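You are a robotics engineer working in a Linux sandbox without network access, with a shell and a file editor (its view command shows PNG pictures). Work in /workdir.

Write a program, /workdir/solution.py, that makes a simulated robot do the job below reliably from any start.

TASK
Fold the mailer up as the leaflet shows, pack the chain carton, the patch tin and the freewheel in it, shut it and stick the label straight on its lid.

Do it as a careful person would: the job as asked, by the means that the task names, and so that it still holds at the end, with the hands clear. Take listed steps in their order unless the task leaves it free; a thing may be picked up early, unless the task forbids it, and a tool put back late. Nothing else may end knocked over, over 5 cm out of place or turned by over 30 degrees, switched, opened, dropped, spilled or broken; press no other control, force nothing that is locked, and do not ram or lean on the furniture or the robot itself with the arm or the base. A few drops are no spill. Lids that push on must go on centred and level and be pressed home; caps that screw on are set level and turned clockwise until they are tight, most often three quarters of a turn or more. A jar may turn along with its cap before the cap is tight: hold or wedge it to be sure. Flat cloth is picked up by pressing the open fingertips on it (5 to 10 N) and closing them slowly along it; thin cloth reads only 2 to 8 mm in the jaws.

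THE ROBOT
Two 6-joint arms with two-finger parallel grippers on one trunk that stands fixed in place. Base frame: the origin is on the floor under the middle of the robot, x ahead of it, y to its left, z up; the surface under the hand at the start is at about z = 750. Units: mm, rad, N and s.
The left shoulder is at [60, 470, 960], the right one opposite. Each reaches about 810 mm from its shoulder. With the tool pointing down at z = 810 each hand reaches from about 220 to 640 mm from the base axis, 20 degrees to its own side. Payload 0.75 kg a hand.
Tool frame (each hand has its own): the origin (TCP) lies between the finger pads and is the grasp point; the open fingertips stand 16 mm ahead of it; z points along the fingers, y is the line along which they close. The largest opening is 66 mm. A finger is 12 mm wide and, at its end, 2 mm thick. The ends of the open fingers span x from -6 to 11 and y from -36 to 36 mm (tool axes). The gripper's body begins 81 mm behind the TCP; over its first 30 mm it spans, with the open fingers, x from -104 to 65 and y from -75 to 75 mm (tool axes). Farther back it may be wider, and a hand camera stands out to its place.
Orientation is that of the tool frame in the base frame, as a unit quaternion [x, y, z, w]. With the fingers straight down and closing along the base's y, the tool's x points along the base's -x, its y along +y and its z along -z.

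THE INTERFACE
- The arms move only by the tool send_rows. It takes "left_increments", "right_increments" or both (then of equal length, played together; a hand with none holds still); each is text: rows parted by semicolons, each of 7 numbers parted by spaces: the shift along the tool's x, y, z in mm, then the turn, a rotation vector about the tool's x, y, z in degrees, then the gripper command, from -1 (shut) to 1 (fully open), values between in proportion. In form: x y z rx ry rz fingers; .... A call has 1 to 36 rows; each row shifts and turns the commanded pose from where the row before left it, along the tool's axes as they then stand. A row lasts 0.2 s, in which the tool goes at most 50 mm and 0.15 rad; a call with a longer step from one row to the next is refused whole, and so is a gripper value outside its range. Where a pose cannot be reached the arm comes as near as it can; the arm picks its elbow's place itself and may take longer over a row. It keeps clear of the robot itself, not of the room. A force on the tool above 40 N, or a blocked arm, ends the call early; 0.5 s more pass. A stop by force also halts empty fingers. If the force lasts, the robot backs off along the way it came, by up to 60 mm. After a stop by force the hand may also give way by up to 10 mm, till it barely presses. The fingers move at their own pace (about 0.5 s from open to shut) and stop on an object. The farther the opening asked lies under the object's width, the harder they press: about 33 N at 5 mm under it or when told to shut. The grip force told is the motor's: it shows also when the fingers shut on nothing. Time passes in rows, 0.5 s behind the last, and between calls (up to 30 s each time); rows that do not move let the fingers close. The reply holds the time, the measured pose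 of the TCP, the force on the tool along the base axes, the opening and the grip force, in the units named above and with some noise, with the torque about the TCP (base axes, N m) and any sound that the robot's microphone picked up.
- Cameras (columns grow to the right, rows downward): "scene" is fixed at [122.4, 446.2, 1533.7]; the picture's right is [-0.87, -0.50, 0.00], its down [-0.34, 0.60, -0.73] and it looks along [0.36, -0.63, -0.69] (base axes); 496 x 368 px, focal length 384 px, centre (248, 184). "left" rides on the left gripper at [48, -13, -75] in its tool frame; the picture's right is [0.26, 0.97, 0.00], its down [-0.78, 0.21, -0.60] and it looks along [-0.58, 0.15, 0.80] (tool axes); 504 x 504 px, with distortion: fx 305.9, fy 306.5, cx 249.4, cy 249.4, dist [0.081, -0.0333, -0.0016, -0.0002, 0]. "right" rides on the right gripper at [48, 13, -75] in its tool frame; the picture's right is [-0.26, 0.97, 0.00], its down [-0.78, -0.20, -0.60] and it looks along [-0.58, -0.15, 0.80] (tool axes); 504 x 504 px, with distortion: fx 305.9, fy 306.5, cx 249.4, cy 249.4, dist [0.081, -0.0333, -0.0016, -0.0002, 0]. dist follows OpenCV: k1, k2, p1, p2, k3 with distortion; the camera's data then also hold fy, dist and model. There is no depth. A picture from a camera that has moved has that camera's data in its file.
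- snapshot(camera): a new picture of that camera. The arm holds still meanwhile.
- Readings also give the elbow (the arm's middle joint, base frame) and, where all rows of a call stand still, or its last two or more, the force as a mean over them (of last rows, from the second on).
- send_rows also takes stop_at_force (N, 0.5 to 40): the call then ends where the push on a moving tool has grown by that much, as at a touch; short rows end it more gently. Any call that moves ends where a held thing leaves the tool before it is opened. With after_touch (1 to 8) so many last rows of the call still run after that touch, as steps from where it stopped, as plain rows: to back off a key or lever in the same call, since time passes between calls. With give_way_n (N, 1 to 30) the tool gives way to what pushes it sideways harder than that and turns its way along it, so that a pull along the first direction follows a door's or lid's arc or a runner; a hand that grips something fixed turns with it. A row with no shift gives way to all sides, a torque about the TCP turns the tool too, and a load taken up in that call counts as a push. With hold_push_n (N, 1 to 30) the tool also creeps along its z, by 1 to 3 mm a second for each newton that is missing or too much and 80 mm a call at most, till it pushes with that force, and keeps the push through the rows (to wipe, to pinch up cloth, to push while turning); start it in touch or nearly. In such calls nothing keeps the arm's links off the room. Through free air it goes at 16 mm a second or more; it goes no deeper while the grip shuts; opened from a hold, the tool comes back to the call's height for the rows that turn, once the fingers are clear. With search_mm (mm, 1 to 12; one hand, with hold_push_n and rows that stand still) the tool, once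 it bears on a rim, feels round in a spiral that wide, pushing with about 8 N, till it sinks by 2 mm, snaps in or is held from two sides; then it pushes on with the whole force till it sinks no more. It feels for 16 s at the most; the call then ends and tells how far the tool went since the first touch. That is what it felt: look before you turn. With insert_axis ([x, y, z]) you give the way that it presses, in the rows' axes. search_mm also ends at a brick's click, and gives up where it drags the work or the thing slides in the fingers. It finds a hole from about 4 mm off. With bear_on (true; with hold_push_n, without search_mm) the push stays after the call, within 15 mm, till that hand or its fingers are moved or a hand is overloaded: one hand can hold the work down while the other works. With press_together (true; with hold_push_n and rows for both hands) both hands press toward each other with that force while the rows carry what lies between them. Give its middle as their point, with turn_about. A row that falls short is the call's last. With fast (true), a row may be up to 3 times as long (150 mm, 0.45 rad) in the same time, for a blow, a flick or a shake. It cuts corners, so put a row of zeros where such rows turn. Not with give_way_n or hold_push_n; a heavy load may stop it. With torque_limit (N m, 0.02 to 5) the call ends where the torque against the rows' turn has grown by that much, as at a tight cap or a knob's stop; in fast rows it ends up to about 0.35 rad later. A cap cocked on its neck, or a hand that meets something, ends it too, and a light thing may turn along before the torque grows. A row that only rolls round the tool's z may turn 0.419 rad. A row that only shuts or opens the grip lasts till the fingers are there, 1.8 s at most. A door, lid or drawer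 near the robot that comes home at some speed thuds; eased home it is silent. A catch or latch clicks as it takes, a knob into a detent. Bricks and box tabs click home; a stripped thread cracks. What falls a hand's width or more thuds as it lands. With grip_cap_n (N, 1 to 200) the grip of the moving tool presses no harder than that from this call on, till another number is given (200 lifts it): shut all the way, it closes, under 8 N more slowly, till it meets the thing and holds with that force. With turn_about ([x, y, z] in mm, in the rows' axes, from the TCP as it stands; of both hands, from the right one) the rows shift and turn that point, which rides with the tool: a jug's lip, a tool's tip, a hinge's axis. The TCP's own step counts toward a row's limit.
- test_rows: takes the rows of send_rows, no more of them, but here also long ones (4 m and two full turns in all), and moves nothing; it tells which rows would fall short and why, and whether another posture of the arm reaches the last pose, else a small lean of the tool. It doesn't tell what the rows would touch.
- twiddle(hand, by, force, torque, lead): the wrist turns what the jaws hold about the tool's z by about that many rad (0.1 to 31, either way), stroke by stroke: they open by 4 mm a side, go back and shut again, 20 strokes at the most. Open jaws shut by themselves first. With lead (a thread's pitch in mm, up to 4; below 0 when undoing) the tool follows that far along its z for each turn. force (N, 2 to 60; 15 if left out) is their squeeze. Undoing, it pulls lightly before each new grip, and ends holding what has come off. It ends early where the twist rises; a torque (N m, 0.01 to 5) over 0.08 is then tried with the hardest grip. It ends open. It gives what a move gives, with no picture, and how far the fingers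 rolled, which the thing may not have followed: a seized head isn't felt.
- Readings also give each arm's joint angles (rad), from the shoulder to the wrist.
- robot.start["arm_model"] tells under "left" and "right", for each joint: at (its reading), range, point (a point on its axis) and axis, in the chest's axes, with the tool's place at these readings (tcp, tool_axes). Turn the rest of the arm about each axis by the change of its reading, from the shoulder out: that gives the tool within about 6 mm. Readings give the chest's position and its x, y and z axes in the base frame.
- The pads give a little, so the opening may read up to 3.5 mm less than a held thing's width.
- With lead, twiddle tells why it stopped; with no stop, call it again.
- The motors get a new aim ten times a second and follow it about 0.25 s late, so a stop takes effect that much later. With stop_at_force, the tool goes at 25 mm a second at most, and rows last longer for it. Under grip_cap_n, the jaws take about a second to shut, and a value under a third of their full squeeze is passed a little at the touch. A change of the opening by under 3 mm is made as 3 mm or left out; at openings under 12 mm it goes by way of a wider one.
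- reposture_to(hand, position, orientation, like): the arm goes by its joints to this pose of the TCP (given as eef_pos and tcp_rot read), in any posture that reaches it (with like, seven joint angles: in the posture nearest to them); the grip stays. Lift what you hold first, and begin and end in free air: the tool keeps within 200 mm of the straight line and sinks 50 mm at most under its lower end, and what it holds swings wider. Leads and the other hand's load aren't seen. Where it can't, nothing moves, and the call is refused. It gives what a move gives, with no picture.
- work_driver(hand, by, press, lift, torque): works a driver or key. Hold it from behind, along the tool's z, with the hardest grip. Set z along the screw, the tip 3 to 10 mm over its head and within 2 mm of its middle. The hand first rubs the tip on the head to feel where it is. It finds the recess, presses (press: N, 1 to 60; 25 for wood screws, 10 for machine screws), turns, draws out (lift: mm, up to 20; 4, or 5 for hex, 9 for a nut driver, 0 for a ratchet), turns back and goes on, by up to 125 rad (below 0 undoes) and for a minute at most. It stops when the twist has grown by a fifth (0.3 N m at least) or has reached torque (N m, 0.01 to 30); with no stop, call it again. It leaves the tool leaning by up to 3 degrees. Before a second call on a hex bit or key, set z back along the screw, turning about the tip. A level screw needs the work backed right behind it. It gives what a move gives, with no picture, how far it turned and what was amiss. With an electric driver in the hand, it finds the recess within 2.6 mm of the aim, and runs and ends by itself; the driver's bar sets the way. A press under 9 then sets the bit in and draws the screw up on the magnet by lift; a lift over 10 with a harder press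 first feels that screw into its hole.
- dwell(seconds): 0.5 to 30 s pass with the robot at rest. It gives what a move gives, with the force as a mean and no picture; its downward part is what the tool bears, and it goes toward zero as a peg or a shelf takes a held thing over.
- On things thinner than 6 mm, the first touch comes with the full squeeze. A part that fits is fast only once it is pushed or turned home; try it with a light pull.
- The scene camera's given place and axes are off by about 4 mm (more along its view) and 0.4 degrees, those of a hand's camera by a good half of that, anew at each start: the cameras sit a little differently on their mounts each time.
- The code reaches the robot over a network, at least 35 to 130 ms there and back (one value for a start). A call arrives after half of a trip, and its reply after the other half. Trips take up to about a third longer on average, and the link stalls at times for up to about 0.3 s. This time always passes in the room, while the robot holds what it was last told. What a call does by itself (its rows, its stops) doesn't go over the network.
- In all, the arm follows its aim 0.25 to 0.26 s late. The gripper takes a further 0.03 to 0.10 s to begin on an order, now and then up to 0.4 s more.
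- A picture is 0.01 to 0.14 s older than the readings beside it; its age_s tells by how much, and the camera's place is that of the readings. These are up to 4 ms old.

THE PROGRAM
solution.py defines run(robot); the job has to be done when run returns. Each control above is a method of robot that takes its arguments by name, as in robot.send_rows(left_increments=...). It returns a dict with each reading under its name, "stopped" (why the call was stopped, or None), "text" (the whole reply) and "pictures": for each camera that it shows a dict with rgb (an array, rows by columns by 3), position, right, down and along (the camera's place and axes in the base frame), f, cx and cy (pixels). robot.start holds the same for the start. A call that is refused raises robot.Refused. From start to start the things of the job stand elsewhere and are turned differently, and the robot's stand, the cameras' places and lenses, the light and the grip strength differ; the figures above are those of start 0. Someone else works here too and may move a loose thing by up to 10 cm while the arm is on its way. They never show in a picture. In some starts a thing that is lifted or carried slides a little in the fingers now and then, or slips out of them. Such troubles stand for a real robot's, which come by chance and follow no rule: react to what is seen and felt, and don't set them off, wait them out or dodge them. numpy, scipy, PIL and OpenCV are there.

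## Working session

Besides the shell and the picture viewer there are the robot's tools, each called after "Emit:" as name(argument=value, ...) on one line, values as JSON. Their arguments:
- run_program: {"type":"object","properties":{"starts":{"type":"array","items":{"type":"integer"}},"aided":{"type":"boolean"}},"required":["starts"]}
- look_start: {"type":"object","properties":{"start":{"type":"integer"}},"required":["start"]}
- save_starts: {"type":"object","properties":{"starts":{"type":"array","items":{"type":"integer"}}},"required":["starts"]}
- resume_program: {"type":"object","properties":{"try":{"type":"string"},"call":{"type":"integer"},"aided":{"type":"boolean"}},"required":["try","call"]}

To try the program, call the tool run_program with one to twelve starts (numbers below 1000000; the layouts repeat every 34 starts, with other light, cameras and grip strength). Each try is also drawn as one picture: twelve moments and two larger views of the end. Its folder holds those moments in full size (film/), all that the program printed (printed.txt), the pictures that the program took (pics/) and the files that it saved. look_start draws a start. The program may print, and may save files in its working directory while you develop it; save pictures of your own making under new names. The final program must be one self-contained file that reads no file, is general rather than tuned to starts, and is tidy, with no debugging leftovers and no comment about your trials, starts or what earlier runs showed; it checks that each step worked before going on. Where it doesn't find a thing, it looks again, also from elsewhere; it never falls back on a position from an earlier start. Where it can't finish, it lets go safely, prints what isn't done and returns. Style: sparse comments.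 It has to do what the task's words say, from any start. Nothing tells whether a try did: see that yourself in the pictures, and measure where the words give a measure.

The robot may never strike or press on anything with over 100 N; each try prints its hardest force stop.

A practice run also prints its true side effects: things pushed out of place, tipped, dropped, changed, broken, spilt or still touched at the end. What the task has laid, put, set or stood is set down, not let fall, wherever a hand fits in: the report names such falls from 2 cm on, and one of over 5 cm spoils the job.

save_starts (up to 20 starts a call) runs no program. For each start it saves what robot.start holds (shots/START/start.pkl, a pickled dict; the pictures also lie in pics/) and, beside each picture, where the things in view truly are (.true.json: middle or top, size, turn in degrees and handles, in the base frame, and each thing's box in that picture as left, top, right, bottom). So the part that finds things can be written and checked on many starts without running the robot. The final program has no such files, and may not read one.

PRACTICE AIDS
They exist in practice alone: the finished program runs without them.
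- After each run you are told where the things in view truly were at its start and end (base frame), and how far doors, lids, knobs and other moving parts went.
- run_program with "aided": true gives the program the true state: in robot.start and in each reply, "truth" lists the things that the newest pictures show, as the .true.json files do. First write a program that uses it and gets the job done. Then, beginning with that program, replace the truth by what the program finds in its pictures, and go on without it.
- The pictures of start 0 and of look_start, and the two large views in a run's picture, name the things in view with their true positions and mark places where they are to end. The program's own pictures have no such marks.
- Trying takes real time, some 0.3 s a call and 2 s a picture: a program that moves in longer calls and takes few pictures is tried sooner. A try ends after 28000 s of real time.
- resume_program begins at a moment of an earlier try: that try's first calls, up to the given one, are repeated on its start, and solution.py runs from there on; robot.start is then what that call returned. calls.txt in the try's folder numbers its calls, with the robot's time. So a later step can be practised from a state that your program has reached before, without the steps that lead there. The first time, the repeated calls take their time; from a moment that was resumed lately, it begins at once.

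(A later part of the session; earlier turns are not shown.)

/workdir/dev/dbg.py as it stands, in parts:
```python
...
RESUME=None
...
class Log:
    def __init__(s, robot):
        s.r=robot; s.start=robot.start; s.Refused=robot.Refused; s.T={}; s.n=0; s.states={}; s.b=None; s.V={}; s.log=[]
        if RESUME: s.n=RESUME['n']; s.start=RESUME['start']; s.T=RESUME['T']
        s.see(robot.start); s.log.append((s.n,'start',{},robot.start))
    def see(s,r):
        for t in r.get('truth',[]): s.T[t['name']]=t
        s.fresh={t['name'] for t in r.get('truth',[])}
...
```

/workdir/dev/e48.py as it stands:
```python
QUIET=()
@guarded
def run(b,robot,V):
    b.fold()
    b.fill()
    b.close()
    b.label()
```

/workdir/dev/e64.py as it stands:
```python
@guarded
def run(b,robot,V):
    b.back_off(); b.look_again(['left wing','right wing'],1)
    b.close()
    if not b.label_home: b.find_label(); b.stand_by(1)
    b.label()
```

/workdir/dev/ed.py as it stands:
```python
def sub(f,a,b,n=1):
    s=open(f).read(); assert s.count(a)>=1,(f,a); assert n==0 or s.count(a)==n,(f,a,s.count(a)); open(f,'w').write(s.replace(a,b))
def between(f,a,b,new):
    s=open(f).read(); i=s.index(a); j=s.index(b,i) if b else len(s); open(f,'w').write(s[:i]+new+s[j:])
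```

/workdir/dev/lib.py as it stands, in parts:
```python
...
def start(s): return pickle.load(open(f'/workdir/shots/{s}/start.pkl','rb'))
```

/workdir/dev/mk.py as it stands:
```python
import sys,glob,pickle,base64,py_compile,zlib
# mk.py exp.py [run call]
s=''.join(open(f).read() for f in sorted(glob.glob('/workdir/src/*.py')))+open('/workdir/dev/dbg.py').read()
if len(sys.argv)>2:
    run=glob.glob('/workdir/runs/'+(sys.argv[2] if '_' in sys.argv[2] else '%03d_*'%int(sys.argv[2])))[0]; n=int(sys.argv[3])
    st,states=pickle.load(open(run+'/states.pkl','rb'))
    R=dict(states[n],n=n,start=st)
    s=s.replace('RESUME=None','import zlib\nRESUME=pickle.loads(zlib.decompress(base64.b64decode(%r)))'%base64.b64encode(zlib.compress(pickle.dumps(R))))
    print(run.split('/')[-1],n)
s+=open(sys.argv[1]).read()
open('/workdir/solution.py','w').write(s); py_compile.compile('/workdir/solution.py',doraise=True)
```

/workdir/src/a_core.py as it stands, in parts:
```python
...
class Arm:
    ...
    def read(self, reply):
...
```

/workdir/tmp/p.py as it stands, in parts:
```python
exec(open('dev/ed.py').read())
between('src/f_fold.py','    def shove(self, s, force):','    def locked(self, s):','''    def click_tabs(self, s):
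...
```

Emit:
resume_program(try="111_start160", call=444, aided=true)

```text
start 160: the program crashed; ended at 1182 s after 0 calls; force stops 0; side effects: spares box flap is still touched; picture: runs/112_start160/film.png
truly, at the start (base frame, mm): mailer middle [338.0, -70.0, 751.0], turned -101.0 degrees; chain carton middle [484.0, 123.0, 759.0], turned 102.0 degrees; mailer inside top [341.0, -71.0, 753.0], turned -101.0 degrees; patch tin middle [611.0, 98.0, 758.0], turned -39.0 degrees; freewheel middle [274.0, 225.0, 758.0], turned 48.0 degrees; label middle [397.0, -486.0, 825.0], turned -76.0 degrees; mailer left wall top middle [369.0, 87.0, 751.0], turned to 0.0 degrees (shut 90.0, open 0.0); mailer left inner wall middle [375.0, 120.0, 751.0], turned to 0.0 degrees (shut 90.0, open 0.0); mailer left outer wall middle [362.0, 53.0, 751.0], turned to -0.0 degrees (shut 90.0, open 0.0); mailer left front ear middle [275.0, 60.0, 751.0], turned to -0.0 degrees (shut 90.0, open 0.0); mailer left back ear middle [445.0, 26.0, 751.0], turned to 0.0 degrees (shut 90.0, open 0.0); mailer front wall middle [251.0, -53.0, 751.0], turned to 0.0 degrees (shut 90.0, open 0.0); mailer back wall middle [424.0, -87.0, 751.0], turned to -0.0 degrees (shut 90.0, open 0.0); mailer left lid wing middle [529.0, -1.0, 751.0], turned to 0.0 degrees (shut 90.0, open 0.0); mailer right outer wall middle [313.0, -193.0, 751.0], turned to -0.0 degrees (shut 90.0, open 0.0); mailer right wall top middle [306.0, -227.0, 751.0], turned to 0.0 degrees (shut 90.0, open 0.0)
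truly, at the end (base frame, mm): mailer middle [340.0, -47.0, 751.0], turned -112.0 degrees; chain carton middle [337.0, -45.0, 779.0], turned 70.0 degrees; mailer inside top [344.0, -48.0, 753.0], turned -112.0 degrees; patch tin middle [355.0, -21.0, 761.0], turned -20.0 degrees; freewheel middle [326.0, -87.0, 761.0], turned 0.0 degrees; label middle [397.0, -486.0, 825.0], turned -76.0 degrees; mailer left lid wing middle [372.0, 26.0, 842.0], turned to 96.4 degrees (shut 90.0, open 0.0); mailer left wall top middle [374.0, 37.0, 814.0], turned to 93.5 degrees (shut 90.0, open 0.0); mailer tuck flap middle [302.0, -31.0, 888.0], turned to 73.3 degrees (shut 90.0, open 0.0); mailer left front ear middle [345.0, 49.0, 782.0], turned to 89.5 degrees (shut 90.0, open 0.0); mailer left outer wall middle [375.0, 40.0, 783.0], turned to 89.6 degrees (shut 90.0, open 0.0); mailer left inner wall middle [373.0, 34.0, 783.0], turned to 85.9 degrees (shut 90.0, open 0.0); mailer lid middle [359.0, -54.0, 857.0], turned to 38.7 degrees (shut 90.0, open 0.0); mailer left back ear middle [403.0, 25.0, 781.0], turned to 89.5 degrees (shut 90.0, open 0.0); mailer front wall middle [288.0, -25.0, 783.0], turned to 89.6 degrees (shut 90.0, open 0.0); mailer right lid wing middle [317.0, -150.0, 854.0], turned to 10.1 degrees (shut 90.0, open 0.0)
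truly, parts that move: mailer left wall top turns from 90 (shut) to 0 (open) degrees: 0 at the start, -0.1 to 98.8 on the way, 93.5 at the end; mailer left inner wall turns from 90 (shut) to 0 (open) degrees: 0 at the start, 0 to 110.1 on the way, 85.9 at the end; mailer left outer wall turns from 90 (shut) to 0 (open) degrees: -0 at the start, -0 to 90.4 on the way, 89.6 at the end; mailer left front ear turns from 90 (shut) to 0 (open) degrees: -0 at the start, -51 to 151.6 on the way, 89.5 at the end; mailer left back ear turns from 90 (shut) to 0 (open) degrees: 0 at the start, 0 to 172 on the way, 89.5 at the end; mailer front wall turns from 90 (shut) to 0 (open) degrees: 0 at the start, 0 to 152.4 on the way, 89.6 at the end; mailer back wall turns from 90 (shut) to 0 (open) degrees: -0 at the start, -0.1 to 92.4 on the way, 91.2 at the end; mailer left lid wing turns from 90 (shut) to 0 (open) degrees: 0 at the start, -0.6 to 161.3 on the way, 96.4 at the end
Traceback (most recent call last):
  File "solution.py", line 2113, in run
    raw=robot.start; robot=Log(robot); b=robot.b=Dev(robot)
                                                 ~~~^^^^^^^
  File "solution.py", line 1866, in __init__
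    super().__init__(robot)
    ~~~~~~~~~~~~~~~~^^^^^^^
  File "solution.py", line 1724, in __init__
    super().__init__(robot)
    ~~~~~~~~~~~~~~~~^^^^^^^
  File "solution.py", line 1458, in __init__
    super().__init__(robot)
    ~~~~~~~~~~~~~~~~^^^^^^^
  File "solution.py", line 877, in __init__
    super().__init__(robot)
    ~~~~~~~~~~~~~~~~^^^^^^^
  File "solution.py", line 402, in __init__
    view = View(robot.start['pictures'][h], arm)
  File "solution.py", line 356, in __init__
    self.pic = {**pic, 'rgb': pic['rgb'] * arm.balance}
                              ~~~^^^^^^^
KeyError: 'rgb'
```

```bash
cd /workdir && python - <<'E'
exec(open('dev/ed.py').read())
sub('dev/dbg.py',"        if RESUME: s.n=RESUME['n']; s.start=RESUME['start']; s.T=RESUME['T']\n","        if RESUME:\n            s.n=RESUME['n']; s.start=RESUME['start']; s.T=RESUME['T']\n            for p in s.start['pictures'].values(): p.setdefault('rgb',np.full((504,504,3),40,np.uint8))\n")
E
python dev/mk.py dev/e64.py 111_start160 444
```

```text
111_start160 444
```

Emit:
resume_program(try="111_start160", call=444, aided=true)

```text
start 160: the program ran to its end; ended at 1534 s after 133 calls; force stops 0; side effects: none; picture: runs/113_start160/film.png
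truly, at the start (base frame, mm): mailer middle [338.0, -70.0, 751.0], turned -101.0 degrees; chain carton middle [484.0, 123.0, 759.0], turned 102.0 degrees; mailer inside top [341.0, -71.0, 753.0], turned -101.0 degrees; patch tin middle [611.0, 98.0, 758.0], turned -39.0 degrees; freewheel middle [274.0, 225.0, 758.0], turned 48.0 degrees; label middle [397.0, -486.0, 825.0], turned -76.0 degrees; mailer left wall top middle [369.0, 87.0, 751.0], turned to 0.0 degrees (shut 90.0, open 0.0); mailer left inner wall middle [375.0, 120.0, 751.0], turned to 0.0 degrees (shut 90.0, open 0.0); mailer left outer wall middle [362.0, 53.0, 751.0], turned to -0.0 degrees (shut 90.0, open 0.0); mailer left front ear middle [275.0, 60.0, 751.0], turned to -0.0 degrees (shut 90.0, open 0.0); mailer left back ear middle [445.0, 26.0, 751.0], turned to 0.0 degrees (shut 90.0, open 0.0); mailer front wall middle [251.0, -53.0, 751.0], turned to 0.0 degrees (shut 90.0, open 0.0); mailer back wall middle [424.0, -87.0, 751.0], turned to -0.0 degrees (shut 90.0, open 0.0); mailer left lid wing middle [529.0, -1.0, 751.0], turned to 0.0 degrees (shut 90.0, open 0.0); mailer right outer wall middle [313.0, -193.0, 751.0], turned to -0.0 degrees (shut 90.0, open 0.0); mailer right wall top middle [306.0, -227.0, 751.0], turned to 0.0 degrees (shut 90.0, open 0.0)
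truly, at the end (base frame, mm): mailer middle [381.0, -21.0, 751.0], turned -90.0 degrees; label middle [384.0, -43.0, 814.0], turned -89.0 degrees; mailer right wall top middle [382.0, -111.0, 814.0], turned to 90.7 degrees (shut 90.0, open 0.0); mailer right outer wall middle [382.0, -115.0, 783.0], turned to 89.6 degrees (shut 90.0, open 0.0); mailer right lid wing middle [383.0, -104.0, 789.0], turned to 89.0 degrees (shut 90.0, open 0.0); mailer right inner wall middle [382.0, -108.0, 783.0], turned to 88.7 degrees (shut 90.0, open 0.0); mailer left wall top middle [380.0, 69.0, 814.0], turned to 93.1 degrees (shut 90.0, open 0.0); mailer left outer wall middle [380.0, 72.0, 783.0], turned to 89.6 degrees (shut 90.0, open 0.0); mailer left inner wall middle [380.0, 65.0, 783.0], turned to 86.2 degrees (shut 90.0, open 0.0); mailer left lid wing middle [381.0, 59.0, 789.0], turned to 95.5 degrees (shut 90.0, open 0.0); mailer lid middle [381.0, -21.0, 812.0], turned to 91.5 degrees (shut 90.0, open 0.0); label feeder middle [437.0, -476.0, 787.0], turned -75.0 degrees; mailer front wall middle [324.0, -22.0, 783.0], turned to 89.4 degrees (shut 90.0, open 0.0); mailer tuck flap middle [327.0, -22.0, 782.0], turned to 88.1 degrees (shut 90.0, open 0.0); mailer back wall middle [437.0, -21.0, 783.0], turned to 90.9 degrees (shut 90.0, open 0.0)
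truly, parts that move: mailer left wall top turns from 90 (shut) to 0 (open) degrees: 0 at the start, 0 to 93.5 on the way, 93.1 at the end; mailer left inner wall turns from 90 (shut) to 0 (open) degrees: 0 at the start, 0 to 86.2 on the way, 86.2 at the end; mailer left outer wall turns from 90 (shut) to 0 (open) degrees: -0 at the start, -0 to 90.4 on the way, 89.6 at the end; mailer left front ear turns from 90 (shut) to 0 (open) degrees: -0 at the start, -0 to 90.8 on the way, 89.5 at the end; mailer left back ear turns from 90 (shut) to 0 (open) degrees: 0 at the start, 0 to 89.7 on the way, 89.7 at the end; mailer front wall turns from 90 (shut) to 0 (open) degrees: 0 at the start, 0 to 89.7 on the way, 89.4 at the end; mailer back wall turns from 90 (shut) to 0 (open) degrees: -0 at the start, -0 to 91.2 on the way, 90.9 at the end; mailer left lid wing turns from 90 (shut) to 0 (open) degrees: 0 at the start, 0 to 160.7 on the way, 95.5 at the end
END 577 1533.7 [362 -24 751 y-90 t0] BW91 FW89 LIW86 LLW96 LOW90 LWT93 L92 RIW89 RLW89 ROW90 RWT91 TF88
```

```bash
cd /workdir && cat runs/113_start160/notes.txt | cut -c1-200; python dev/mk.py dev/e48.py
```

```text
455 == t1198 v4 s0.25 err [ 0.  -2.  -0.3] LT-7 RI+5 | [340 -46 751 y-112 t0] BW91 LFE90 LLW96 LWT94 L12 RIW88 RLW14 ROW90 RWT91 TF42 
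469 == t1237 v2 s0.24 err [-0.4 -1.5 -0.2] FLAP+6 LT-7 RI+5 RW-6 | [363 -21 751 y-90 t0] LFE90 LLW96 LOW90 LWT93 RFE90 RIW88 RLW19 ROW90 RWT91 TF42 
469 centred r [235.3 -13.9 168.9] e[1.9 1.2 2.3] F[ 2 -7  0] w66 [363 -21 751 y-90 t0] LFE90 LLW96 LOW90 LWT93 RFE90 RIW88 RLW19 ROW90 RWT91 TF42 
472 pinch r [ 67.8   9.3 189.7] e[ 1.8 -0.8 -1.9] F[ 5 -4  2] w2 [363 -21 752 y-90 t0] BW90 FW90 LLW96 L10 RFE90 RIW88 RLW19 ROW90 RWT91 TF46 
473 guide r [ 66.8  10.5 189.6] e[ 0.7 -1.1 -1.7] F[ 4 -6  3] w2 [364 -20 752 y-90 t0] BW90 FW90 LLW96 L10 RFE90 RIW88 RLW19 ROW90 RWT91 TF47 
476 == t1249 v1 s0.22 err [ 0.1 -0.5 -0.2] RI+5 RW-6 | [364 -20 752 y-90 t0] BW90 FW90 LLW96 L10 RFE90 RIW88 RLW19 ROW90 RWT91 TF47 
478 wing l [-62.2  39.9 116.8] e[-1.5 -1.4 -5.6] F[-6 -7  4] w62 [364 -20 752 y-89 t0] BW90 LBE90 LFE90 LIW86 LLW121 LOW90 LWT93 L10 RLW19 TF47 
479 wing l [-47.5  38.8 123. ] e[-2.5  1.1 -6.4] F[-4 -4 -3] w16 [363 -20 751 y-89 t0] BW90 LBE90 LFE90 LIW86 LLW160 LOW90 LWT93 L9 RLW19 TF48 
486 == t1283 v1 s0.21 err [ 0.1 -0.  -0.4] RI+5 RW-6 | [363 -20 751 y-89 t0] BW90 FW90 LLW96 L9 RFE90 RIW88 RLW19 ROW90 RWT91 TF48 
489 pinch l [-68.3  12.5 191.2] e[-2.3  2.1 -0.8] F[-13  -7   6] w2 [364 -21 751 y-89 t0] LIW86 LLW96 LOW90 LWT93 L9 RIW88 RLW19 ROW90 RWT91 TF49 
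495 == t1301 v1 s0.26 err [ 0.1 -2.5 -0.7] LT-7 LI+7 RW-6 | [365 -23 751 y-89 t0] BW89 LBE90 LFE90 LIW86 LLW96 LOW90 LWT93 L10 RLW19 RWT91 TF48 
497 wing r [ 77.9  38.  119.1] e[ 0.8  0.3 -4.1] F[ 6 -6  2] w62 [365 -23 751 y-90 t0] BW89 LIW86 LLW96 LWT93 L10 RFE90 RIW88 RLW100 ROW90 RWT91 TF48 
498 wings in r [78.4 15.7 90.5] e[ 1.4  0.2 -3.4] F[0 3 3] w62 [365 -23 751 y-90 t0] LFE90 LIW86 LLW96 LWT93 L38 RFE90 RIW88 RLW100 ROW90 RWT91 TF78 
503 == t1321 v1 s0.28 err [-0.9 -2.   0.8] LT-7 LI+7 LW-7 RI+5 | [365 -23 751 y-90 t0] BW90 FW90 LFE90 LIW86 LLW96 LOW90 LWT93 L39 RIW88 RLW87 RWT91 TF77 
504 guide l [-72.1 -44.6 108.6] e[-0.7 -0.1 -1.7] F[-5 -4  6] w2 [365 -23 751 y-90 t0] BW91 FW90 LFE90 LIW86 LLW96 LOW90 LWT93 L47 RFE90 RLW88 RWT91 TF97 
506 astride r [ -9.7 -24.1 107.7] e[ 2.3  1.8 -2.5] F[-2  1  7] w53 [363 -24 751 y-90 t0] BW91 FW90 LFE90 LIW86 LLW96 LOW90 LWT93 L47 RIW89 RLW88 RWT91 TF100 
509 free l [-161.7  -44.4  108.7] e[-0.2  0.2 -1.7] F[ 3  4 -8] w8 [363 -25 751 y-90 t0] BW91 FW90 LFE90 LIW86 LLW96 LOW90 LWT93 L49 RIW89 RLW88 RWT91 TF96 
512 free l [-10.8  61.7  45. ] e[ 1.2 -2.3 -2. ] F[12 16 -5] w0 [363 -24 751 y-90 t0] BW91 FW90 LFE90 LIW86 LLW96 LOW90 LWT93 L49 RIW89 RLW88 RWT91 TF95 
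513 tuck r [-13.2 -17.3 112. ] e[-1.2  1.3  7.1] F[-12   3   1] w38 [363 -24 751 y-90 t0] BW91 FW90 LFE90 LIW86 LLW96 LOW90 LWT93 L47 RIW89 RLW88 RWT91 TF122 
514 tuck r [-13.3 -23.4  88. ] e[-1.3  3.9  6.9] F[-2 -1  5] w38 [363 -24 751 y-90 t0] BW91 FW90 LFE90 LIW86 LLW96 LOW90 LWT93 L60 RFE90 RLW88 RWT91 TF127 
515 tuck r [-14.2 -43.   80.7] e[-2.2  3.8  3.6] F[10 -3  2] w60 [362 -24 751 y-90 t0] BW91 FW90 LFE90 LIW86 LLW96 LOW90 LWT93 L73 RFE90 RLW89 RWT91 TF102 
516 shut r [-11.3 -48.4  58.3] e[ 0.7  0.4 -3. ] F[-8  4 13] w60 [362 -24 751 y-90 t0] BW91 FW89 LFE90 LIW86 LLW96 LOW90 LWT93 L91 RFE90 RLW89 RWT91 TF88 
523 == t1363 v2 s0.23 err [ 0.6 -2.  -0.7] LT-7 LI+7 LW-6 RI+5 | [362 -24 751 y-90 t0] BW91 FW89 LIW86 LLW96 LOW90 LWT93 L91 RIW89 RLW89 ROW90 RWT91 
526 grip (np.float64(51.35754712532082), Pinch(along=-33, across=0, slant=-30), 40) r [231.9 -13.4 165.7] e[ 1.9 -0.4 -0.9] F[ 3 -8  0] w66 [362 -24 751 y-90 t0] BW91 FW89 LLW96 LOW90 LWT93 L91 RIW89 
526 grip (np.float64(47.150457187207394), Pinch(along=-33, across=0, slant=-30), 40) r [231.9 -13.4 165.7] e[ 1.9 -0.4 -0.9] F[ 3 -8  0] w66 [362 -24 751 y-90 t0] BW91 FW89 LLW96 LOW90 LWT93 L91 RIW89
526 grip (np.float64(45.43723754399136), Pinch(along=-33, across=0, slant=-40), 30) r [231.9 -13.4 165.7] e[ 1.9 -0.4 -0.9] F[ 3 -8  0] w66 [362 -24 751 y-90 t0] BW91 FW89 LLW96 LOW90 LWT93 L91 RIW89 
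542 == t1419 v2 s0.23 err [18.6  1.5  0.3] LT-7 LI+7 LW-6 RI+5 | [362 -24 751 y-90 t0] BW91 FW89 LIW86 LLW96 LOW90 LWT93 L92 RIW89 RLW89 ROW90 RWT91 TF88 
542 centred r [235.3 -35.7 170.7] e[ 2.1 -0.6  4.1] F[-2  7  0] w66 [362 -24 751 y-90 t0] BW91 FW89 LIW86 LLW96 LOW90 LWT93 L92 RIW89 RLW89 ROW90 RWT91 TF88 
545 grip (np.float64(52.41954809307595), Pinch(along=-33, across=0, slant=-30), 40) r [402.4  58.4 306. ] e[-0.4 -0.6 -2.2] F[-1  7  3] w66 [362 -24 751 y-90 t0] BW91 FW89 LLW96 LOW90 LWT93 L92 RIW89 
548 close 1.49 [-0.7 -0.2 -2. ] r [457.7 -56.3  97.6] e[-2.2 -3.2 -1.7] F[0 3 5] w30 [362 -24 751 y-90 t0] BW91 FW89 LLW96 LOW90 LWT93 L92 RIW89 RWT91 
550 pinch r [474.4 -22.2  76.2] e[ 1.5  0.2 -0.8] F[ -2 -13   5] w6 [362 -24 751 y-90 t0] BW91 FW89 LLW96 LOW90 LWT93 L92 RIW89 RWT91 
554 == t1452 v1 s0.19 err [18.1  1.5  0.8] LT-7 LW-6 RI+5 | [362 -24 751 y-90 t0] BW91 FW89 LLW96 LOW90 LWT93 L92 RIW89 RWT91 
557 held 1.63 4 r [ 20.9 -30.9 149.1] e[ 0.9  1.1 -0.9] F[ 2 -1  2] w0 [362 -24 751 y-90 t0] BW91 FW89 LIW86 LLW96 LOW90 LWT93 L92 RIW89 ROW90 RWT91 TF88 
560 laid r [ 20.5 -29.7  74.6] e[0.4 2.8 5.8] F[ 8 -1  9] w0 [362 -24 751 y-90 t0] BW91 FW89 LIW86 LLW96 LOW90 LWT93 L92 RIW89 ROW90 RWT91 TF88 
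563 out r [ 20.5 -56.8  97.6] e[ 0.4  0.8 -1.9] F[-14   2  -5] w12 [362 -24 751 y-90 t0] BW91 FW89 LIW86 LLW96 LOW90 LWT93 L92 RIW89 ROW90 RWT91 TF88 
575 == t1531 v2 s0.22 err [19.1  0.5  0.3] LT-7 LI+7 LW-6 RI+5 | [362 -24 751 y-90 t0] BW91 FW89 LIW86 LLW96 LOW90 LWT93 L92 RIW89 RLW89 ROW90 RWT91 TF88 
577 label 1.33 [ 0.7 -0.7  0. ] -2.0 l [-275.3  -30.6  163.2] e[ 0.1 -1.5  0.2] F[ 3  9 -2] w66 [362 -24 751 y-90 t0] BW91 FW89 LIW86 LLW96 LOW90 LWT93 L92 RIW89 RLW89 ROW90 RWT91 TF88 
END 577 1533.7 [362 -24 751 y-90 t0] BW91 FW89 LIW86 LLW96 LOW90 LWT93 L92 RIW89 RLW89 ROW90 RWT91 TF88
```

Emit:
run_program(starts=[170,171,172,173,174,175,177,178,179,180,194,198], aided=true)

```text
start 170: the program ran to its end; ended at 383 s after 151 calls; force stops 0; side effects: none; picture: runs/114_start170/film.png
truly, at the start (base frame, mm): mailer middle [431.0, -256.0, 751.0], turned -90.0 degrees; chain carton middle [341.0, 152.0, 759.0], turned -83.0 degrees; mailer inside top [435.0, -256.0, 753.0], turned -90.0 degrees; patch tin middle [535.0, 88.0, 758.0], turned 38.0 degrees; freewheel middle [519.0, -25.0, 758.0], turned 11.0 degrees; label middle [598.0, -476.0, 825.0], turned -91.0 degrees; mailer right front ear middle [345.0, -371.0, 751.0], turned to -0.0 degrees (shut 90.0, open 0.0); mailer front wall middle [344.0, -256.0, 751.0], turned to 0.0 degrees (shut 90.0, open 0.0); mailer right outer wall middle [432.0, -381.0, 751.0], turned to -0.0 degrees (shut 90.0, open 0.0); mailer right wall top middle [432.0, -416.0, 751.0], turned to 0.0 degrees (shut 90.0, open 0.0); mailer right inner wall middle [432.0, -450.0, 751.0], turned to 0.0 degrees (shut 90.0, open 0.0); mailer right back ear middle [518.0, -371.0, 751.0], turned to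 0.0 degrees (shut 90.0, open 0.0); mailer left front ear middle [345.0, -141.0, 751.0], turned to -0.0 degrees (shut 90.0, open 0.0); mailer back wall middle [520.0, -256.0, 751.0], turned to -0.0 degrees (shut 90.0, open 0.0); mailer left outer wall middle [431.0, -131.0, 751.0], turned to -0.0 degrees (shut 90.0, open 0.0); mailer left wall top middle [431.0, -96.0, 751.0], turned to 0.0 degrees (shut 90.0, open 0.0)
truly, at the end (base frame, mm): mailer middle [431.0, -256.0, 751.0], turned -90.0 degrees; chain carton middle [595.0, 257.0, 759.0], turned -180.0 degrees; mailer inside top [435.0, -256.0, 753.0], turned -90.0 degrees; patch tin middle [535.0, 88.0, 758.0], turned 38.0 degrees; freewheel middle [519.0, -25.0, 758.0], turned 11.0 degrees; label middle [598.0, -476.0, 825.0], turned -91.0 degrees; mailer left inner wall middle [431.0, -62.0, 751.0], turned to 0.0 degrees (shut 90.0, open 0.0); mailer left wall top middle [431.0, -96.0, 751.0], turned to 0.0 degrees (shut 90.0, open 0.0); mailer left back ear middle [518.0, -141.0, 751.0], turned to 0.0 degrees (shut 90.0, open 0.0); mailer left outer wall middle [431.0, -131.0, 751.0], turned to -0.0 degrees (shut 90.0, open 0.0); mailer left lid wing middle [606.0, -151.0, 751.0], turned to 0.0 degrees (shut 90.0, open 0.0); mailer right outer wall middle [432.0, -381.0, 751.0], turned to -0.0 degrees (shut 90.0, open 0.0); mailer right front ear middle [345.0, -371.0, 751.0], turned to -0.0 degrees (shut 90.0, open 0.0); mailer right wall top middle [432.0, -416.0, 751.0], turned to 0.0 degrees (shut 90.0, open 0.0); mailer front wall middle [344.0, -256.0, 751.0], turned to 0.0 degrees (shut 90.0, open 0.0); mailer right inner wall middle [432.0, -450.0, 751.0], turned to 0.0 degrees (shut 90.0, open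 0.0)
truly, parts that move: mailer right front ear turns from 90 (shut) to 0 (open) degrees: -0 at the start, -0 to -0 on the way, -0 at the end; mailer front wall turns from 90 (shut) to 0 (open) degrees: 0 at the start, 0 to 0 on the way, 0 at the end; mailer right outer wall turns from 90 (shut) to 0 (open) degrees: -0 at the start, -0 to -0 on the way, -0 at the end; mailer right wall top turns from 90 (shut) to 0 (open) degrees: 0 at the start, 0 to 0 on the way, 0 at the end; mailer right inner wall turns from 90 (shut) to 0 (open) degrees: 0 at the start, 0 to 0 on the way, 0 at the end; mailer right back ear turns from 90 (shut) to 0 (open) degrees: 0 at the start, 0 to 0 on the way, 0 at the end; mailer left front ear turns from 90 (shut) to 0 (open) degrees: -0 at the start, -0 to -0 on the way, -0 at the end; mailer back wall turns from 90 (shut) to 0 (open) degrees: -0 at the start, -0 to -0 on the way, -0 at the end
!! 46 lay_out (): the left hand cannot reach [535.  91. 758.] [ 0.7  1.2  0.5 -0.1  1.4 -1.7]
!! 67 lay_out (): the left hand cannot reach [535.  91. 758.] [ 0.7  1.2  0.5 -0.1  1.4 -1.7]
!! 88 lay_out (): the left hand cannot reach [535.  91. 758.] [ 0.7  1.2  0.5 -0.1  1.4 -1.7]
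!! 109 lay_out (): the left hand cannot reach [536.  91. 758.] [ 0.7  1.2  0.5 -0.1  1.4 -1.7]
!! 130 lay_out (): the left hand cannot reach [536.  90. 765.] [ 0.7  1.2  0.5 -0.1  1.4 -1.7]
!! 151 lay_out (): the left hand cannot reach [535.  91. 758.] [ 0.7  1.2  0.5 -0.1  1.4 -1.7]
FAILED 151 the left hand cannot reach [535.  91. 758.] [ 0.7  1.2  0.5 -0.1  1.4 -1.7] ['fold', 'work', 'lay_out']
END 151 383.4 [431 -256 751 y-90 t0]

start 171: the program ran to its end; ended at 1281 s after 488 calls; force stops 0; side effects: none; picture: runs/114_start171/film.png
truly, at the start (base frame, mm): mailer middle [314.0, -102.0, 751.0], turned -92.0 degrees; chain carton middle [556.0, 174.0, 759.0], turned 26.0 degrees; mailer inside top [318.0, -102.0, 753.0], turned -92.0 degrees; patch tin middle [273.0, 184.0, 758.0], turned 103.0 degrees; freewheel middle [395.0, 204.0, 758.0], turned 118.0 degrees; label middle [508.0, -374.0, 825.0], turned -80.0 degrees; mailer left inner wall middle [320.0, 92.0, 751.0], turned to 0.0 degrees (shut 90.0, open 0.0); mailer right outer wall middle [310.0, -227.0, 751.0], turned to -0.0 degrees (shut 90.0, open 0.0); mailer back wall middle [402.0, -105.0, 751.0], turned to -0.0 degrees (shut 90.0, open 0.0); mailer front wall middle [226.0, -100.0, 751.0], turned to 0.0 degrees (shut 90.0, open 0.0); mailer left wall top middle [319.0, 58.0, 751.0], turned to 0.0 degrees (shut 90.0, open 0.0); mailer right back ear middle [397.0, -220.0, 751.0], turned to 0.0 degrees (shut 90.0, open 0.0); mailer right wall top middle [309.0, -262.0, 751.0], turned to 0.0 degrees (shut 90.0, open 0.0); mailer right front ear middle [224.0, -215.0, 751.0], turned to -0.0 degrees (shut 90.0, open 0.0); mailer left outer wall middle [318.0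, 23.0, 751.0], turned to -0.0 degrees (shut 90.0, open 0.0); mailer right inner wall middle [308.0, -296.0, 751.0], turned to 0.0 degrees (shut 90.0, open 0.0)
truly, at the end (base frame, mm): label middle [384.0, -47.0, 814.0], turned -89.0 degrees; mailer right wall top middle [379.0, -117.0, 815.0], turned to 87.0 degrees (shut 90.0, open 0.0); mailer right outer wall middle [379.0, -121.0, 783.0], turned to 89.6 degrees (shut 90.0, open 0.0); mailer right lid wing middle [381.0, -110.0, 789.0], turned to 89.0 degrees (shut 90.0, open 0.0); mailer right inner wall middle [379.0, -114.0, 784.0], turned to 92.3 degrees (shut 90.0, open 0.0); mailer left wall top middle [379.0, 63.0, 815.0], turned to 90.0 degrees (shut 90.0, open 0.0); mailer left outer wall middle [379.0, 66.0, 783.0], turned to 89.6 degrees (shut 90.0, open 0.0); mailer left inner wall middle [379.0, 59.0, 784.0], turned to 89.4 degrees (shut 90.0, open 0.0); mailer left lid wing middle [381.0, 53.0, 789.0], turned to 95.4 degrees (shut 90.0, open 0.0); mailer lid middle [380.0, -27.0, 812.0], turned to 91.5 degrees (shut 90.0, open 0.0); label feeder middle [548.0, -367.0, 787.0], turned -80.0 degrees; mailer front wall middle [323.0, -27.0, 783.0], turned to 89.4 degrees (shut 90.0, open 0.0); mailer tuck flap middle [326.0, -27.0, 782.0], turned to 88.1 degrees (shut 90.0, open 0.0); mailer back wall middle [435.0, -27.0, 783.0], turned to 90.9 degrees (shut 90.0, open 0.0); mailer leaflet middle [771.0, -91.0, 883.0], turned -87.0 degrees
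truly, parts that move: mailer left inner wall turns from 90 (shut) to 0 (open) degrees: 0 at the start, 0 to 108.9 on the way, 89.4 at the end; mailer right outer wall turns from 90 (shut) to 0 (open) degrees: -0 at the start, -0.1 to 91 on the way, 89.6 at the end; mailer back wall turns from 90 (shut) to 0 (open) degrees: -0 at the start, -0.1 to 91.2 on the way, 90.9 at the end; mailer front wall turns from 90 (shut) to 0 (open) degrees: 0 at the start, 0 to 152.2 on the way, 89.4 at the end; mailer left wall top turns from 90 (shut) to 0 (open) degrees: 0 at the start, -0.1 to 98.2 on the way, 90 at the end; mailer right back ear turns from 90 (shut) to 0 (open) degrees: 0 at the start, -0.1 to 172 on the way, 89.5 at the end; mailer right wall top turns from 90 (shut) to 0 (open) degrees: 0 at the start, 0 to 98.2 on the way, 87 at the end; mailer right front ear turns from 90 (shut) to 0 (open) degrees: -0 at the start, -49.2 to 152.1 on the way, 89.5 at the end
END 488 1281.2 [379 -25 751 y-90 t0] BW91 FW89 LIW89 LLW95 LOW90 LWT90 L92 RIW92 RLW89 ROW90 RWT87 TF88

start 172: the program ran to its end; ended at 1303 s after 486 calls; force stops 0; side effects: none; picture: runs/114_start172/film.png
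truly, at the start (base frame, mm): mailer middle [324.0, -147.0, 751.0], turned -121.0 degrees; chain carton middle [341.0, 189.0, 759.0], turned 117.0 degrees; mailer inside top [328.0, -149.0, 753.0], turned -121.0 degrees; patch tin middle [461.0, 279.0, 758.0], turned 153.0 degrees; freewheel middle [591.0, 78.0, 758.0], turned -110.0 degrees; label middle [531.0, -399.0, 825.0], turned -118.0 degrees; mailer left front ear middle [308.0, -3.0, 751.0], turned to -0.0 degrees (shut 90.0, open 0.0); mailer front wall middle [249.0, -102.0, 751.0], turned to 0.0 degrees (shut 90.0, open 0.0); mailer left inner wall middle [423.0, 20.0, 751.0], turned to 0.0 degrees (shut 90.0, open 0.0); mailer back wall middle [400.0, -192.0, 751.0], turned to -0.0 degrees (shut 90.0, open 0.0); mailer left wall top middle [406.0, -9.0, 751.0], turned to 0.0 degrees (shut 90.0, open 0.0); mailer right outer wall middle [260.0, -254.0, 751.0], turned to -0.0 degrees (shut 90.0, open 0.0); mailer left outer wall middle [388.0, -39.0, 751.0], turned to -0.0 degrees (shut 90.0, open 0.0); mailer right back ear middle [340.0, -290.0, 751.0], turned to 0.0 degrees (shut 90.0, open 0.0); mailer left back ear middle [457.0, -92.0, 751.0], turned to 0.0 degrees (shut 90.0, open 0.0); mailer right wall top middle [242.0, -284.0, 751.0], turned to 0.0 degrees (shut 90.0, open 0.0)
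truly, at the end (base frame, mm): mailer middle [378.0, -22.0, 751.0], turned -90.0 degrees; label middle [381.0, -42.0, 814.0], turned -89.0 degrees; mailer right wall top middle [378.0, -113.0, 815.0], turned to 90.0 degrees (shut 90.0, open 0.0); mailer right outer wall middle [378.0, -116.0, 783.0], turned to 89.6 degrees (shut 90.0, open 0.0); mailer right lid wing middle [379.0, -105.0, 789.0], turned to 89.0 degrees (shut 90.0, open 0.0); mailer right inner wall middle [378.0, -109.0, 784.0], turned to 89.4 degrees (shut 90.0, open 0.0); mailer left wall top middle [378.0, 68.0, 815.0], turned to 82.5 degrees (shut 90.0, open 0.0); mailer left outer wall middle [378.0, 71.0, 783.0], turned to 89.6 degrees (shut 90.0, open 0.0); mailer left inner wall middle [378.0, 64.0, 784.0], turned to 96.8 degrees (shut 90.0, open 0.0); mailer lid middle [379.0, -22.0, 812.0], turned to 91.5 degrees (shut 90.0, open 0.0); mailer front wall middle [321.0, -22.0, 783.0], turned to 89.4 degrees (shut 90.0, open 0.0); mailer tuck flap middle [324.0, -22.0, 782.0], turned to 88.1 degrees (shut 90.0, open 0.0); mailer back wall middle [434.0, -23.0, 783.0], turned to 90.9 degrees (shut 90.0, open 0.0); label feeder middle [568.0, -419.0, 787.0], turned -119.0 degrees; mailer leaflet middle [778.0, -194.0, 883.0], turned -89.0 degrees
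truly, parts that move: mailer left front ear turns from 90 (shut) to 0 (open) degrees: -0 at the start, -55.7 to 151.8 on the way, 89.5 at the end; mailer front wall turns from 90 (shut) to 0 (open) degrees: 0 at the start, 0 to 153.8 on the way, 89.4 at the end; mailer left inner wall turns from 90 (shut) to 0 (open) degrees: 0 at the start, -0.1 to 110.7 on the way, 96.8 at the end; mailer back wall turns from 90 (shut) to 0 (open) degrees: -0 at the start, -0.1 to 92.4 on the way, 90.9 at the end; mailer left wall top turns from 90 (shut) to 0 (open) degrees: 0 at the start, -0.1 to 98.2 on the way, 82.5 at the end; mailer right outer wall turns from 90 (shut) to 0 (open) degrees: -0 at the start, -0.1 to 91 on the way, 89.6 at the end; mailer left outer wall turns from 90 (shut) to 0 (open) degrees: -0 at the start, -0 to 90.6 on the way, 89.6 at the end; mailer right back ear turns from 90 (shut) to 0 (open) degrees: 0 at the start, -0.1 to 172 on the way, 89.5 at the end
END 486 1303.1 [378 -22 751 y-90 t0] BW91 FW89 LIW97 LOW90 LWT82 L92 RIW89 RLW89 ROW90 RWT90 TF88

start 173: the program ran to its end; ended at 1430 s after 534 calls; force stops 2, the hardest at 40 N; side effects: none; picture: runs/114_start173/film.png
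truly, at the start (base frame, mm): mailer middle [313.0, -152.0, 751.0], turned -100.0 degrees; chain carton middle [395.0, 330.0, 759.0], turned 9.0 degrees; mailer inside top [317.0, -153.0, 753.0], turned -100.0 degrees; patch tin middle [409.0, 183.0, 758.0], turned 2.0 degrees; freewheel middle [481.0, 107.0, 758.0], turned -78.0 degrees; label middle [481.0, -437.0, 825.0], turned -127.0 degrees; mailer back wall middle [400.0, -168.0, 751.0], turned to -0.0 degrees (shut 90.0, open 0.0); mailer right back ear middle [378.0, -281.0, 751.0], turned to 0.0 degrees (shut 90.0, open 0.0); mailer left inner wall middle [348.0, 39.0, 751.0], turned to 0.0 degrees (shut 90.0, open 0.0); mailer right outer wall middle [291.0, -275.0, 751.0], turned to -0.0 degrees (shut 90.0, open 0.0); mailer left wall top middle [342.0, 5.0, 751.0], turned to 0.0 degrees (shut 90.0, open 0.0); mailer lid middle [485.0, -184.0, 751.0], turned to -0.0 degrees (shut 90.0, open 0.0); mailer right wall top middle [284.0, -309.0, 751.0], turned to 0.0 degrees (shut 90.0, open 0.0); mailer right lid wing middle [466.0, -287.0, 751.0], turned to 0.0 degrees (shut 90.0, open 0.0); mailer left outer wall middle [336.0, -29.0, 751.0], turned to -0.0 degrees (shut 90.0, open 0.0); mailer front wall middle [227.0, -136.0, 751.0], turned to 0.0 degrees (shut 90.0, open 0.0)
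truly, at the end (base frame, mm): label middle [379.0, -55.0, 814.0], turned -90.0 degrees; mailer right wall top middle [376.0, -122.0, 814.0], turned to 90.8 degrees (shut 90.0, open 0.0); mailer right outer wall middle [376.0, -125.0, 783.0], turned to 89.6 degrees (shut 90.0, open 0.0); mailer right lid wing middle [377.0, -114.0, 789.0], turned to 89.0 degrees (shut 90.0, open 0.0); mailer right inner wall middle [376.0, -118.0, 783.0], turned to 88.6 degrees (shut 90.0, open 0.0); mailer left wall top middle [376.0, 59.0, 814.0], turned to 92.9 degrees (shut 90.0, open 0.0); mailer left outer wall middle [376.0, 62.0, 783.0], turned to 89.6 degrees (shut 90.0, open 0.0); mailer left inner wall middle [376.0, 55.0, 783.0], turned to 86.4 degrees (shut 90.0, open 0.0); mailer left lid wing middle [377.0, 48.0, 789.0], turned to 95.7 degrees (shut 90.0, open 0.0); mailer lid middle [376.0, -32.0, 812.0], turned to 91.5 degrees (shut 90.0, open 0.0); mailer front wall middle [319.0, -31.0, 783.0], turned to 89.4 degrees (shut 90.0, open 0.0); mailer tuck flap middle [322.0, -31.0, 782.0], turned to 88.1 degrees (shut 90.0, open 0.0); mailer back wall middle [432.0, -32.0, 783.0], turned to 90.9 degrees (shut 90.0, open 0.0); label feeder middle [514.0, -462.0, 787.0], turned -128.0 degrees
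truly, parts that move: mailer back wall turns from 90 (shut) to 0 (open) degrees: -0 at the start, -0 to 91.2 on the way, 90.9 at the end; mailer right back ear turns from 90 (shut) to 0 (open) degrees: 0 at the start, -0.1 to 172 on the way, 89.6 at the end; mailer left inner wall turns from 90 (shut) to 0 (open) degrees: 0 at the start, 0 to 111 on the way, 86.4 at the end; mailer right outer wall turns from 90 (shut) to 0 (open) degrees: -0 at the start, -0 to 91 on the way, 89.6 at the end; mailer left wall top turns from 90 (shut) to 0 (open) degrees: 0 at the start, -0.1 to 98.2 on the way, 92.9 at the end; mailer lid turns from 90 (shut) to 0 (open) degrees: -0 at the start, -30.6 to 91.5 on the way, 91.5 at the end; mailer right wall top turns from 90 (shut) to 0 (open) degrees: 0 at the start, -0.1 to 98.2 on the way, 90.8 at the end; mailer right lid wing turns from 90 (shut) to 0 (open) degrees: 0 at the start, -4.8 to 104.3 on the way, 89 at the end
!! 158 raise_front (): stopped in row 6 (left hand): the force on the tool passed its limit at 40 N (the readings are from after the stop); the commanded pose is now the measured one
END 534 1429.6 [376 -32 751 y-90 t0] BW91 FW89 LIW86 LLW96 LOW90 LWT93 L92 RIW89 RLW89 ROW90 RWT91 TF88

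start 174: the program ran to its end; ended at 1412 s after 535 calls; force stops 0; side effects: none; picture: runs/114_start174/film.png
truly, at the start (base frame, mm): mailer middle [312.0, -130.0, 751.0], turned -68.0 degrees; chain carton middle [549.0, 129.0, 759.0], turned -4.0 degrees; mailer inside top [316.0, -129.0, 753.0], turned -68.0 degrees; patch tin middle [452.0, 244.0, 758.0], turned -100.0 degrees; freewheel middle [339.0, 257.0, 758.0], turned 132.0 degrees; label middle [544.0, -439.0, 825.0], turned -117.0 degrees; mailer left back ear middle [350.0, 9.0, 751.0], turned to 0.0 degrees (shut 90.0, open 0.0); mailer left inner wall middle [241.0, 51.0, 751.0], turned to 0.0 degrees (shut 90.0, open 0.0); mailer left wall top middle [253.0, 19.0, 751.0], turned to 0.0 degrees (shut 90.0, open 0.0); mailer left lid wing middle [436.0, 32.0, 751.0], turned to 0.0 degrees (shut 90.0, open 0.0); mailer left outer wall middle [266.0, -14.0, 751.0], turned to -0.0 degrees (shut 90.0, open 0.0); mailer front wall middle [231.0, -162.0, 751.0], turned to 0.0 degrees (shut 90.0, open 0.0); mailer right outer wall middle [358.0, -246.0, 751.0], turned to -0.0 degrees (shut 90.0, open 0.0); mailer back wall middle [394.0, -98.0, 751.0], turned to -0.0 degrees (shut 90.0, open 0.0); mailer right front ear middle [274.0, -269.0, 751.0], turned to -0.0 degrees (shut 90.0, open 0.0); mailer right back ear middle [435.0, -205.0, 751.0], turned to 0.0 degrees (shut 90.0, open 0.0)
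truly, at the end (base frame, mm): mailer middle [381.0, -26.0, 751.0], turned -91.0 degrees; label middle [387.0, -50.0, 814.0], turned -90.0 degrees; mailer right wall top middle [380.0, -116.0, 815.0], turned to 85.5 degrees (shut 90.0, open 0.0); mailer right outer wall middle [380.0, -119.0, 783.0], turned to 89.6 degrees (shut 90.0, open 0.0); mailer right inner wall middle [380.0, -112.0, 784.0], turned to 93.9 degrees (shut 90.0, open 0.0); mailer right lid wing middle [381.0, -108.0, 789.0], turned to 89.0 degrees (shut 90.0, open 0.0); mailer left wall top middle [382.0, 64.0, 814.0], turned to 93.2 degrees (shut 90.0, open 0.0); mailer left outer wall middle [382.0, 68.0, 783.0], turned to 89.6 degrees (shut 90.0, open 0.0); mailer left inner wall middle [382.0, 60.0, 783.0], turned to 86.1 degrees (shut 90.0, open 0.0); mailer left lid wing middle [383.0, 53.0, 789.0], turned to 97.5 degrees (shut 90.0, open 0.0); mailer lid middle [382.0, -26.0, 812.0], turned to 91.5 degrees (shut 90.0, open 0.0); mailer front wall middle [324.0, -25.0, 783.0], turned to 89.4 degrees (shut 90.0, open 0.0); mailer tuck flap middle [327.0, -25.0, 782.0], turned to 88.1 degrees (shut 90.0, open 0.0); mailer back wall middle [437.0, -27.0, 783.0], turned to 90.9 degrees (shut 90.0, open 0.0); label feeder middle [581.0, -458.0, 787.0], turned -117.0 degrees; mailer leaflet middle [770.0, -126.0, 883.0], turned -90.0 degrees
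truly, parts that move: mailer left back ear turns from 90 (shut) to 0 (open) degrees: 0 at the start, -0.1 to 172 on the way, 89.5 at the end; mailer left inner wall turns from 90 (shut) to 0 (open) degrees: 0 at the start, 0 to 110.8 on the way, 86.1 at the end; mailer left wall top turns from 90 (shut) to 0 (open) degrees: 0 at the start, -0.1 to 98.2 on the way, 93.2 at the end; mailer left lid wing turns from 90 (shut) to 0 (open) degrees: 0 at the start, -0.5 to 163.7 on the way, 97.5 at the end; mailer left outer wall turns from 90 (shut) to 0 (open) degrees: -0 at the start, -0 to 90.6 on the way, 89.6 at the end; mailer front wall turns from 90 (shut) to 0 (open) degrees: 0 at the start, 0 to 153.5 on the way, 89.4 at the end; mailer right outer wall turns from 90 (shut) to 0 (open) degrees: -0 at the start, -0.1 to 91 on the way, 89.6 at the end; mailer back wall turns from 90 (shut) to 0 (open) degrees: -0 at the start, -0 to 91.2 on the way, 90.9 at the end
END 535 1411.4 [381 -26 751 y-91 t0] BW91 FW89 LIW86 LLW98 LOW90 LWT93 L92 RIW94 RLW89 ROW90 RWT86 TF88

start 175: the program ran to its end; ended at 1354 s after 513 calls; force stops 1, the hardest at 40 N; side effects: none; picture: runs/114_start175/film.png
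truly, at the start (base frame, mm): mailer middle [263.0, -184.0, 751.0], turned -101.0 degrees; chain carton middle [583.0, 156.0, 759.0], turned -55.0 degrees; mailer inside top [267.0, -185.0, 753.0], turned -101.0 degrees; patch tin middle [458.0, 130.0, 758.0], turned -125.0 degrees; freewheel middle [241.0, 92.0, 758.0], turned 60.0 degrees; label middle [386.0, -462.0, 825.0], turned -100.0 degrees; mailer left inner wall middle [300.0, 6.0, 751.0], turned to 0.0 degrees (shut 90.0, open 0.0); mailer left wall top middle [293.0, -27.0, 751.0], turned to 0.0 degrees (shut 90.0, open 0.0); mailer right back ear middle [326.0, -314.0, 751.0], turned to 0.0 degrees (shut 90.0, open 0.0); mailer left outer wall middle [286.0, -62.0, 751.0], turned to -0.0 degrees (shut 90.0, open 0.0); mailer back wall middle [349.0, -201.0, 751.0], turned to -0.0 degrees (shut 90.0, open 0.0); mailer right outer wall middle [239.0, -307.0, 751.0], turned to -0.0 degrees (shut 90.0, open 0.0); mailer left back ear middle [370.0, -88.0, 751.0], turned to 0.0 degrees (shut 90.0, open 0.0); mailer right lid wing middle [414.0, -321.0, 751.0], turned to 0.0 degrees (shut 90.0, open 0.0); mailer right wall top middle [232.0, -341.0, 751.0], turned to 0.0 degrees (shut 90.0, open 0.0); mailer lid middle [434.0, -218.0, 751.0], turned to -0.0 degrees (shut 90.0, open 0.0)
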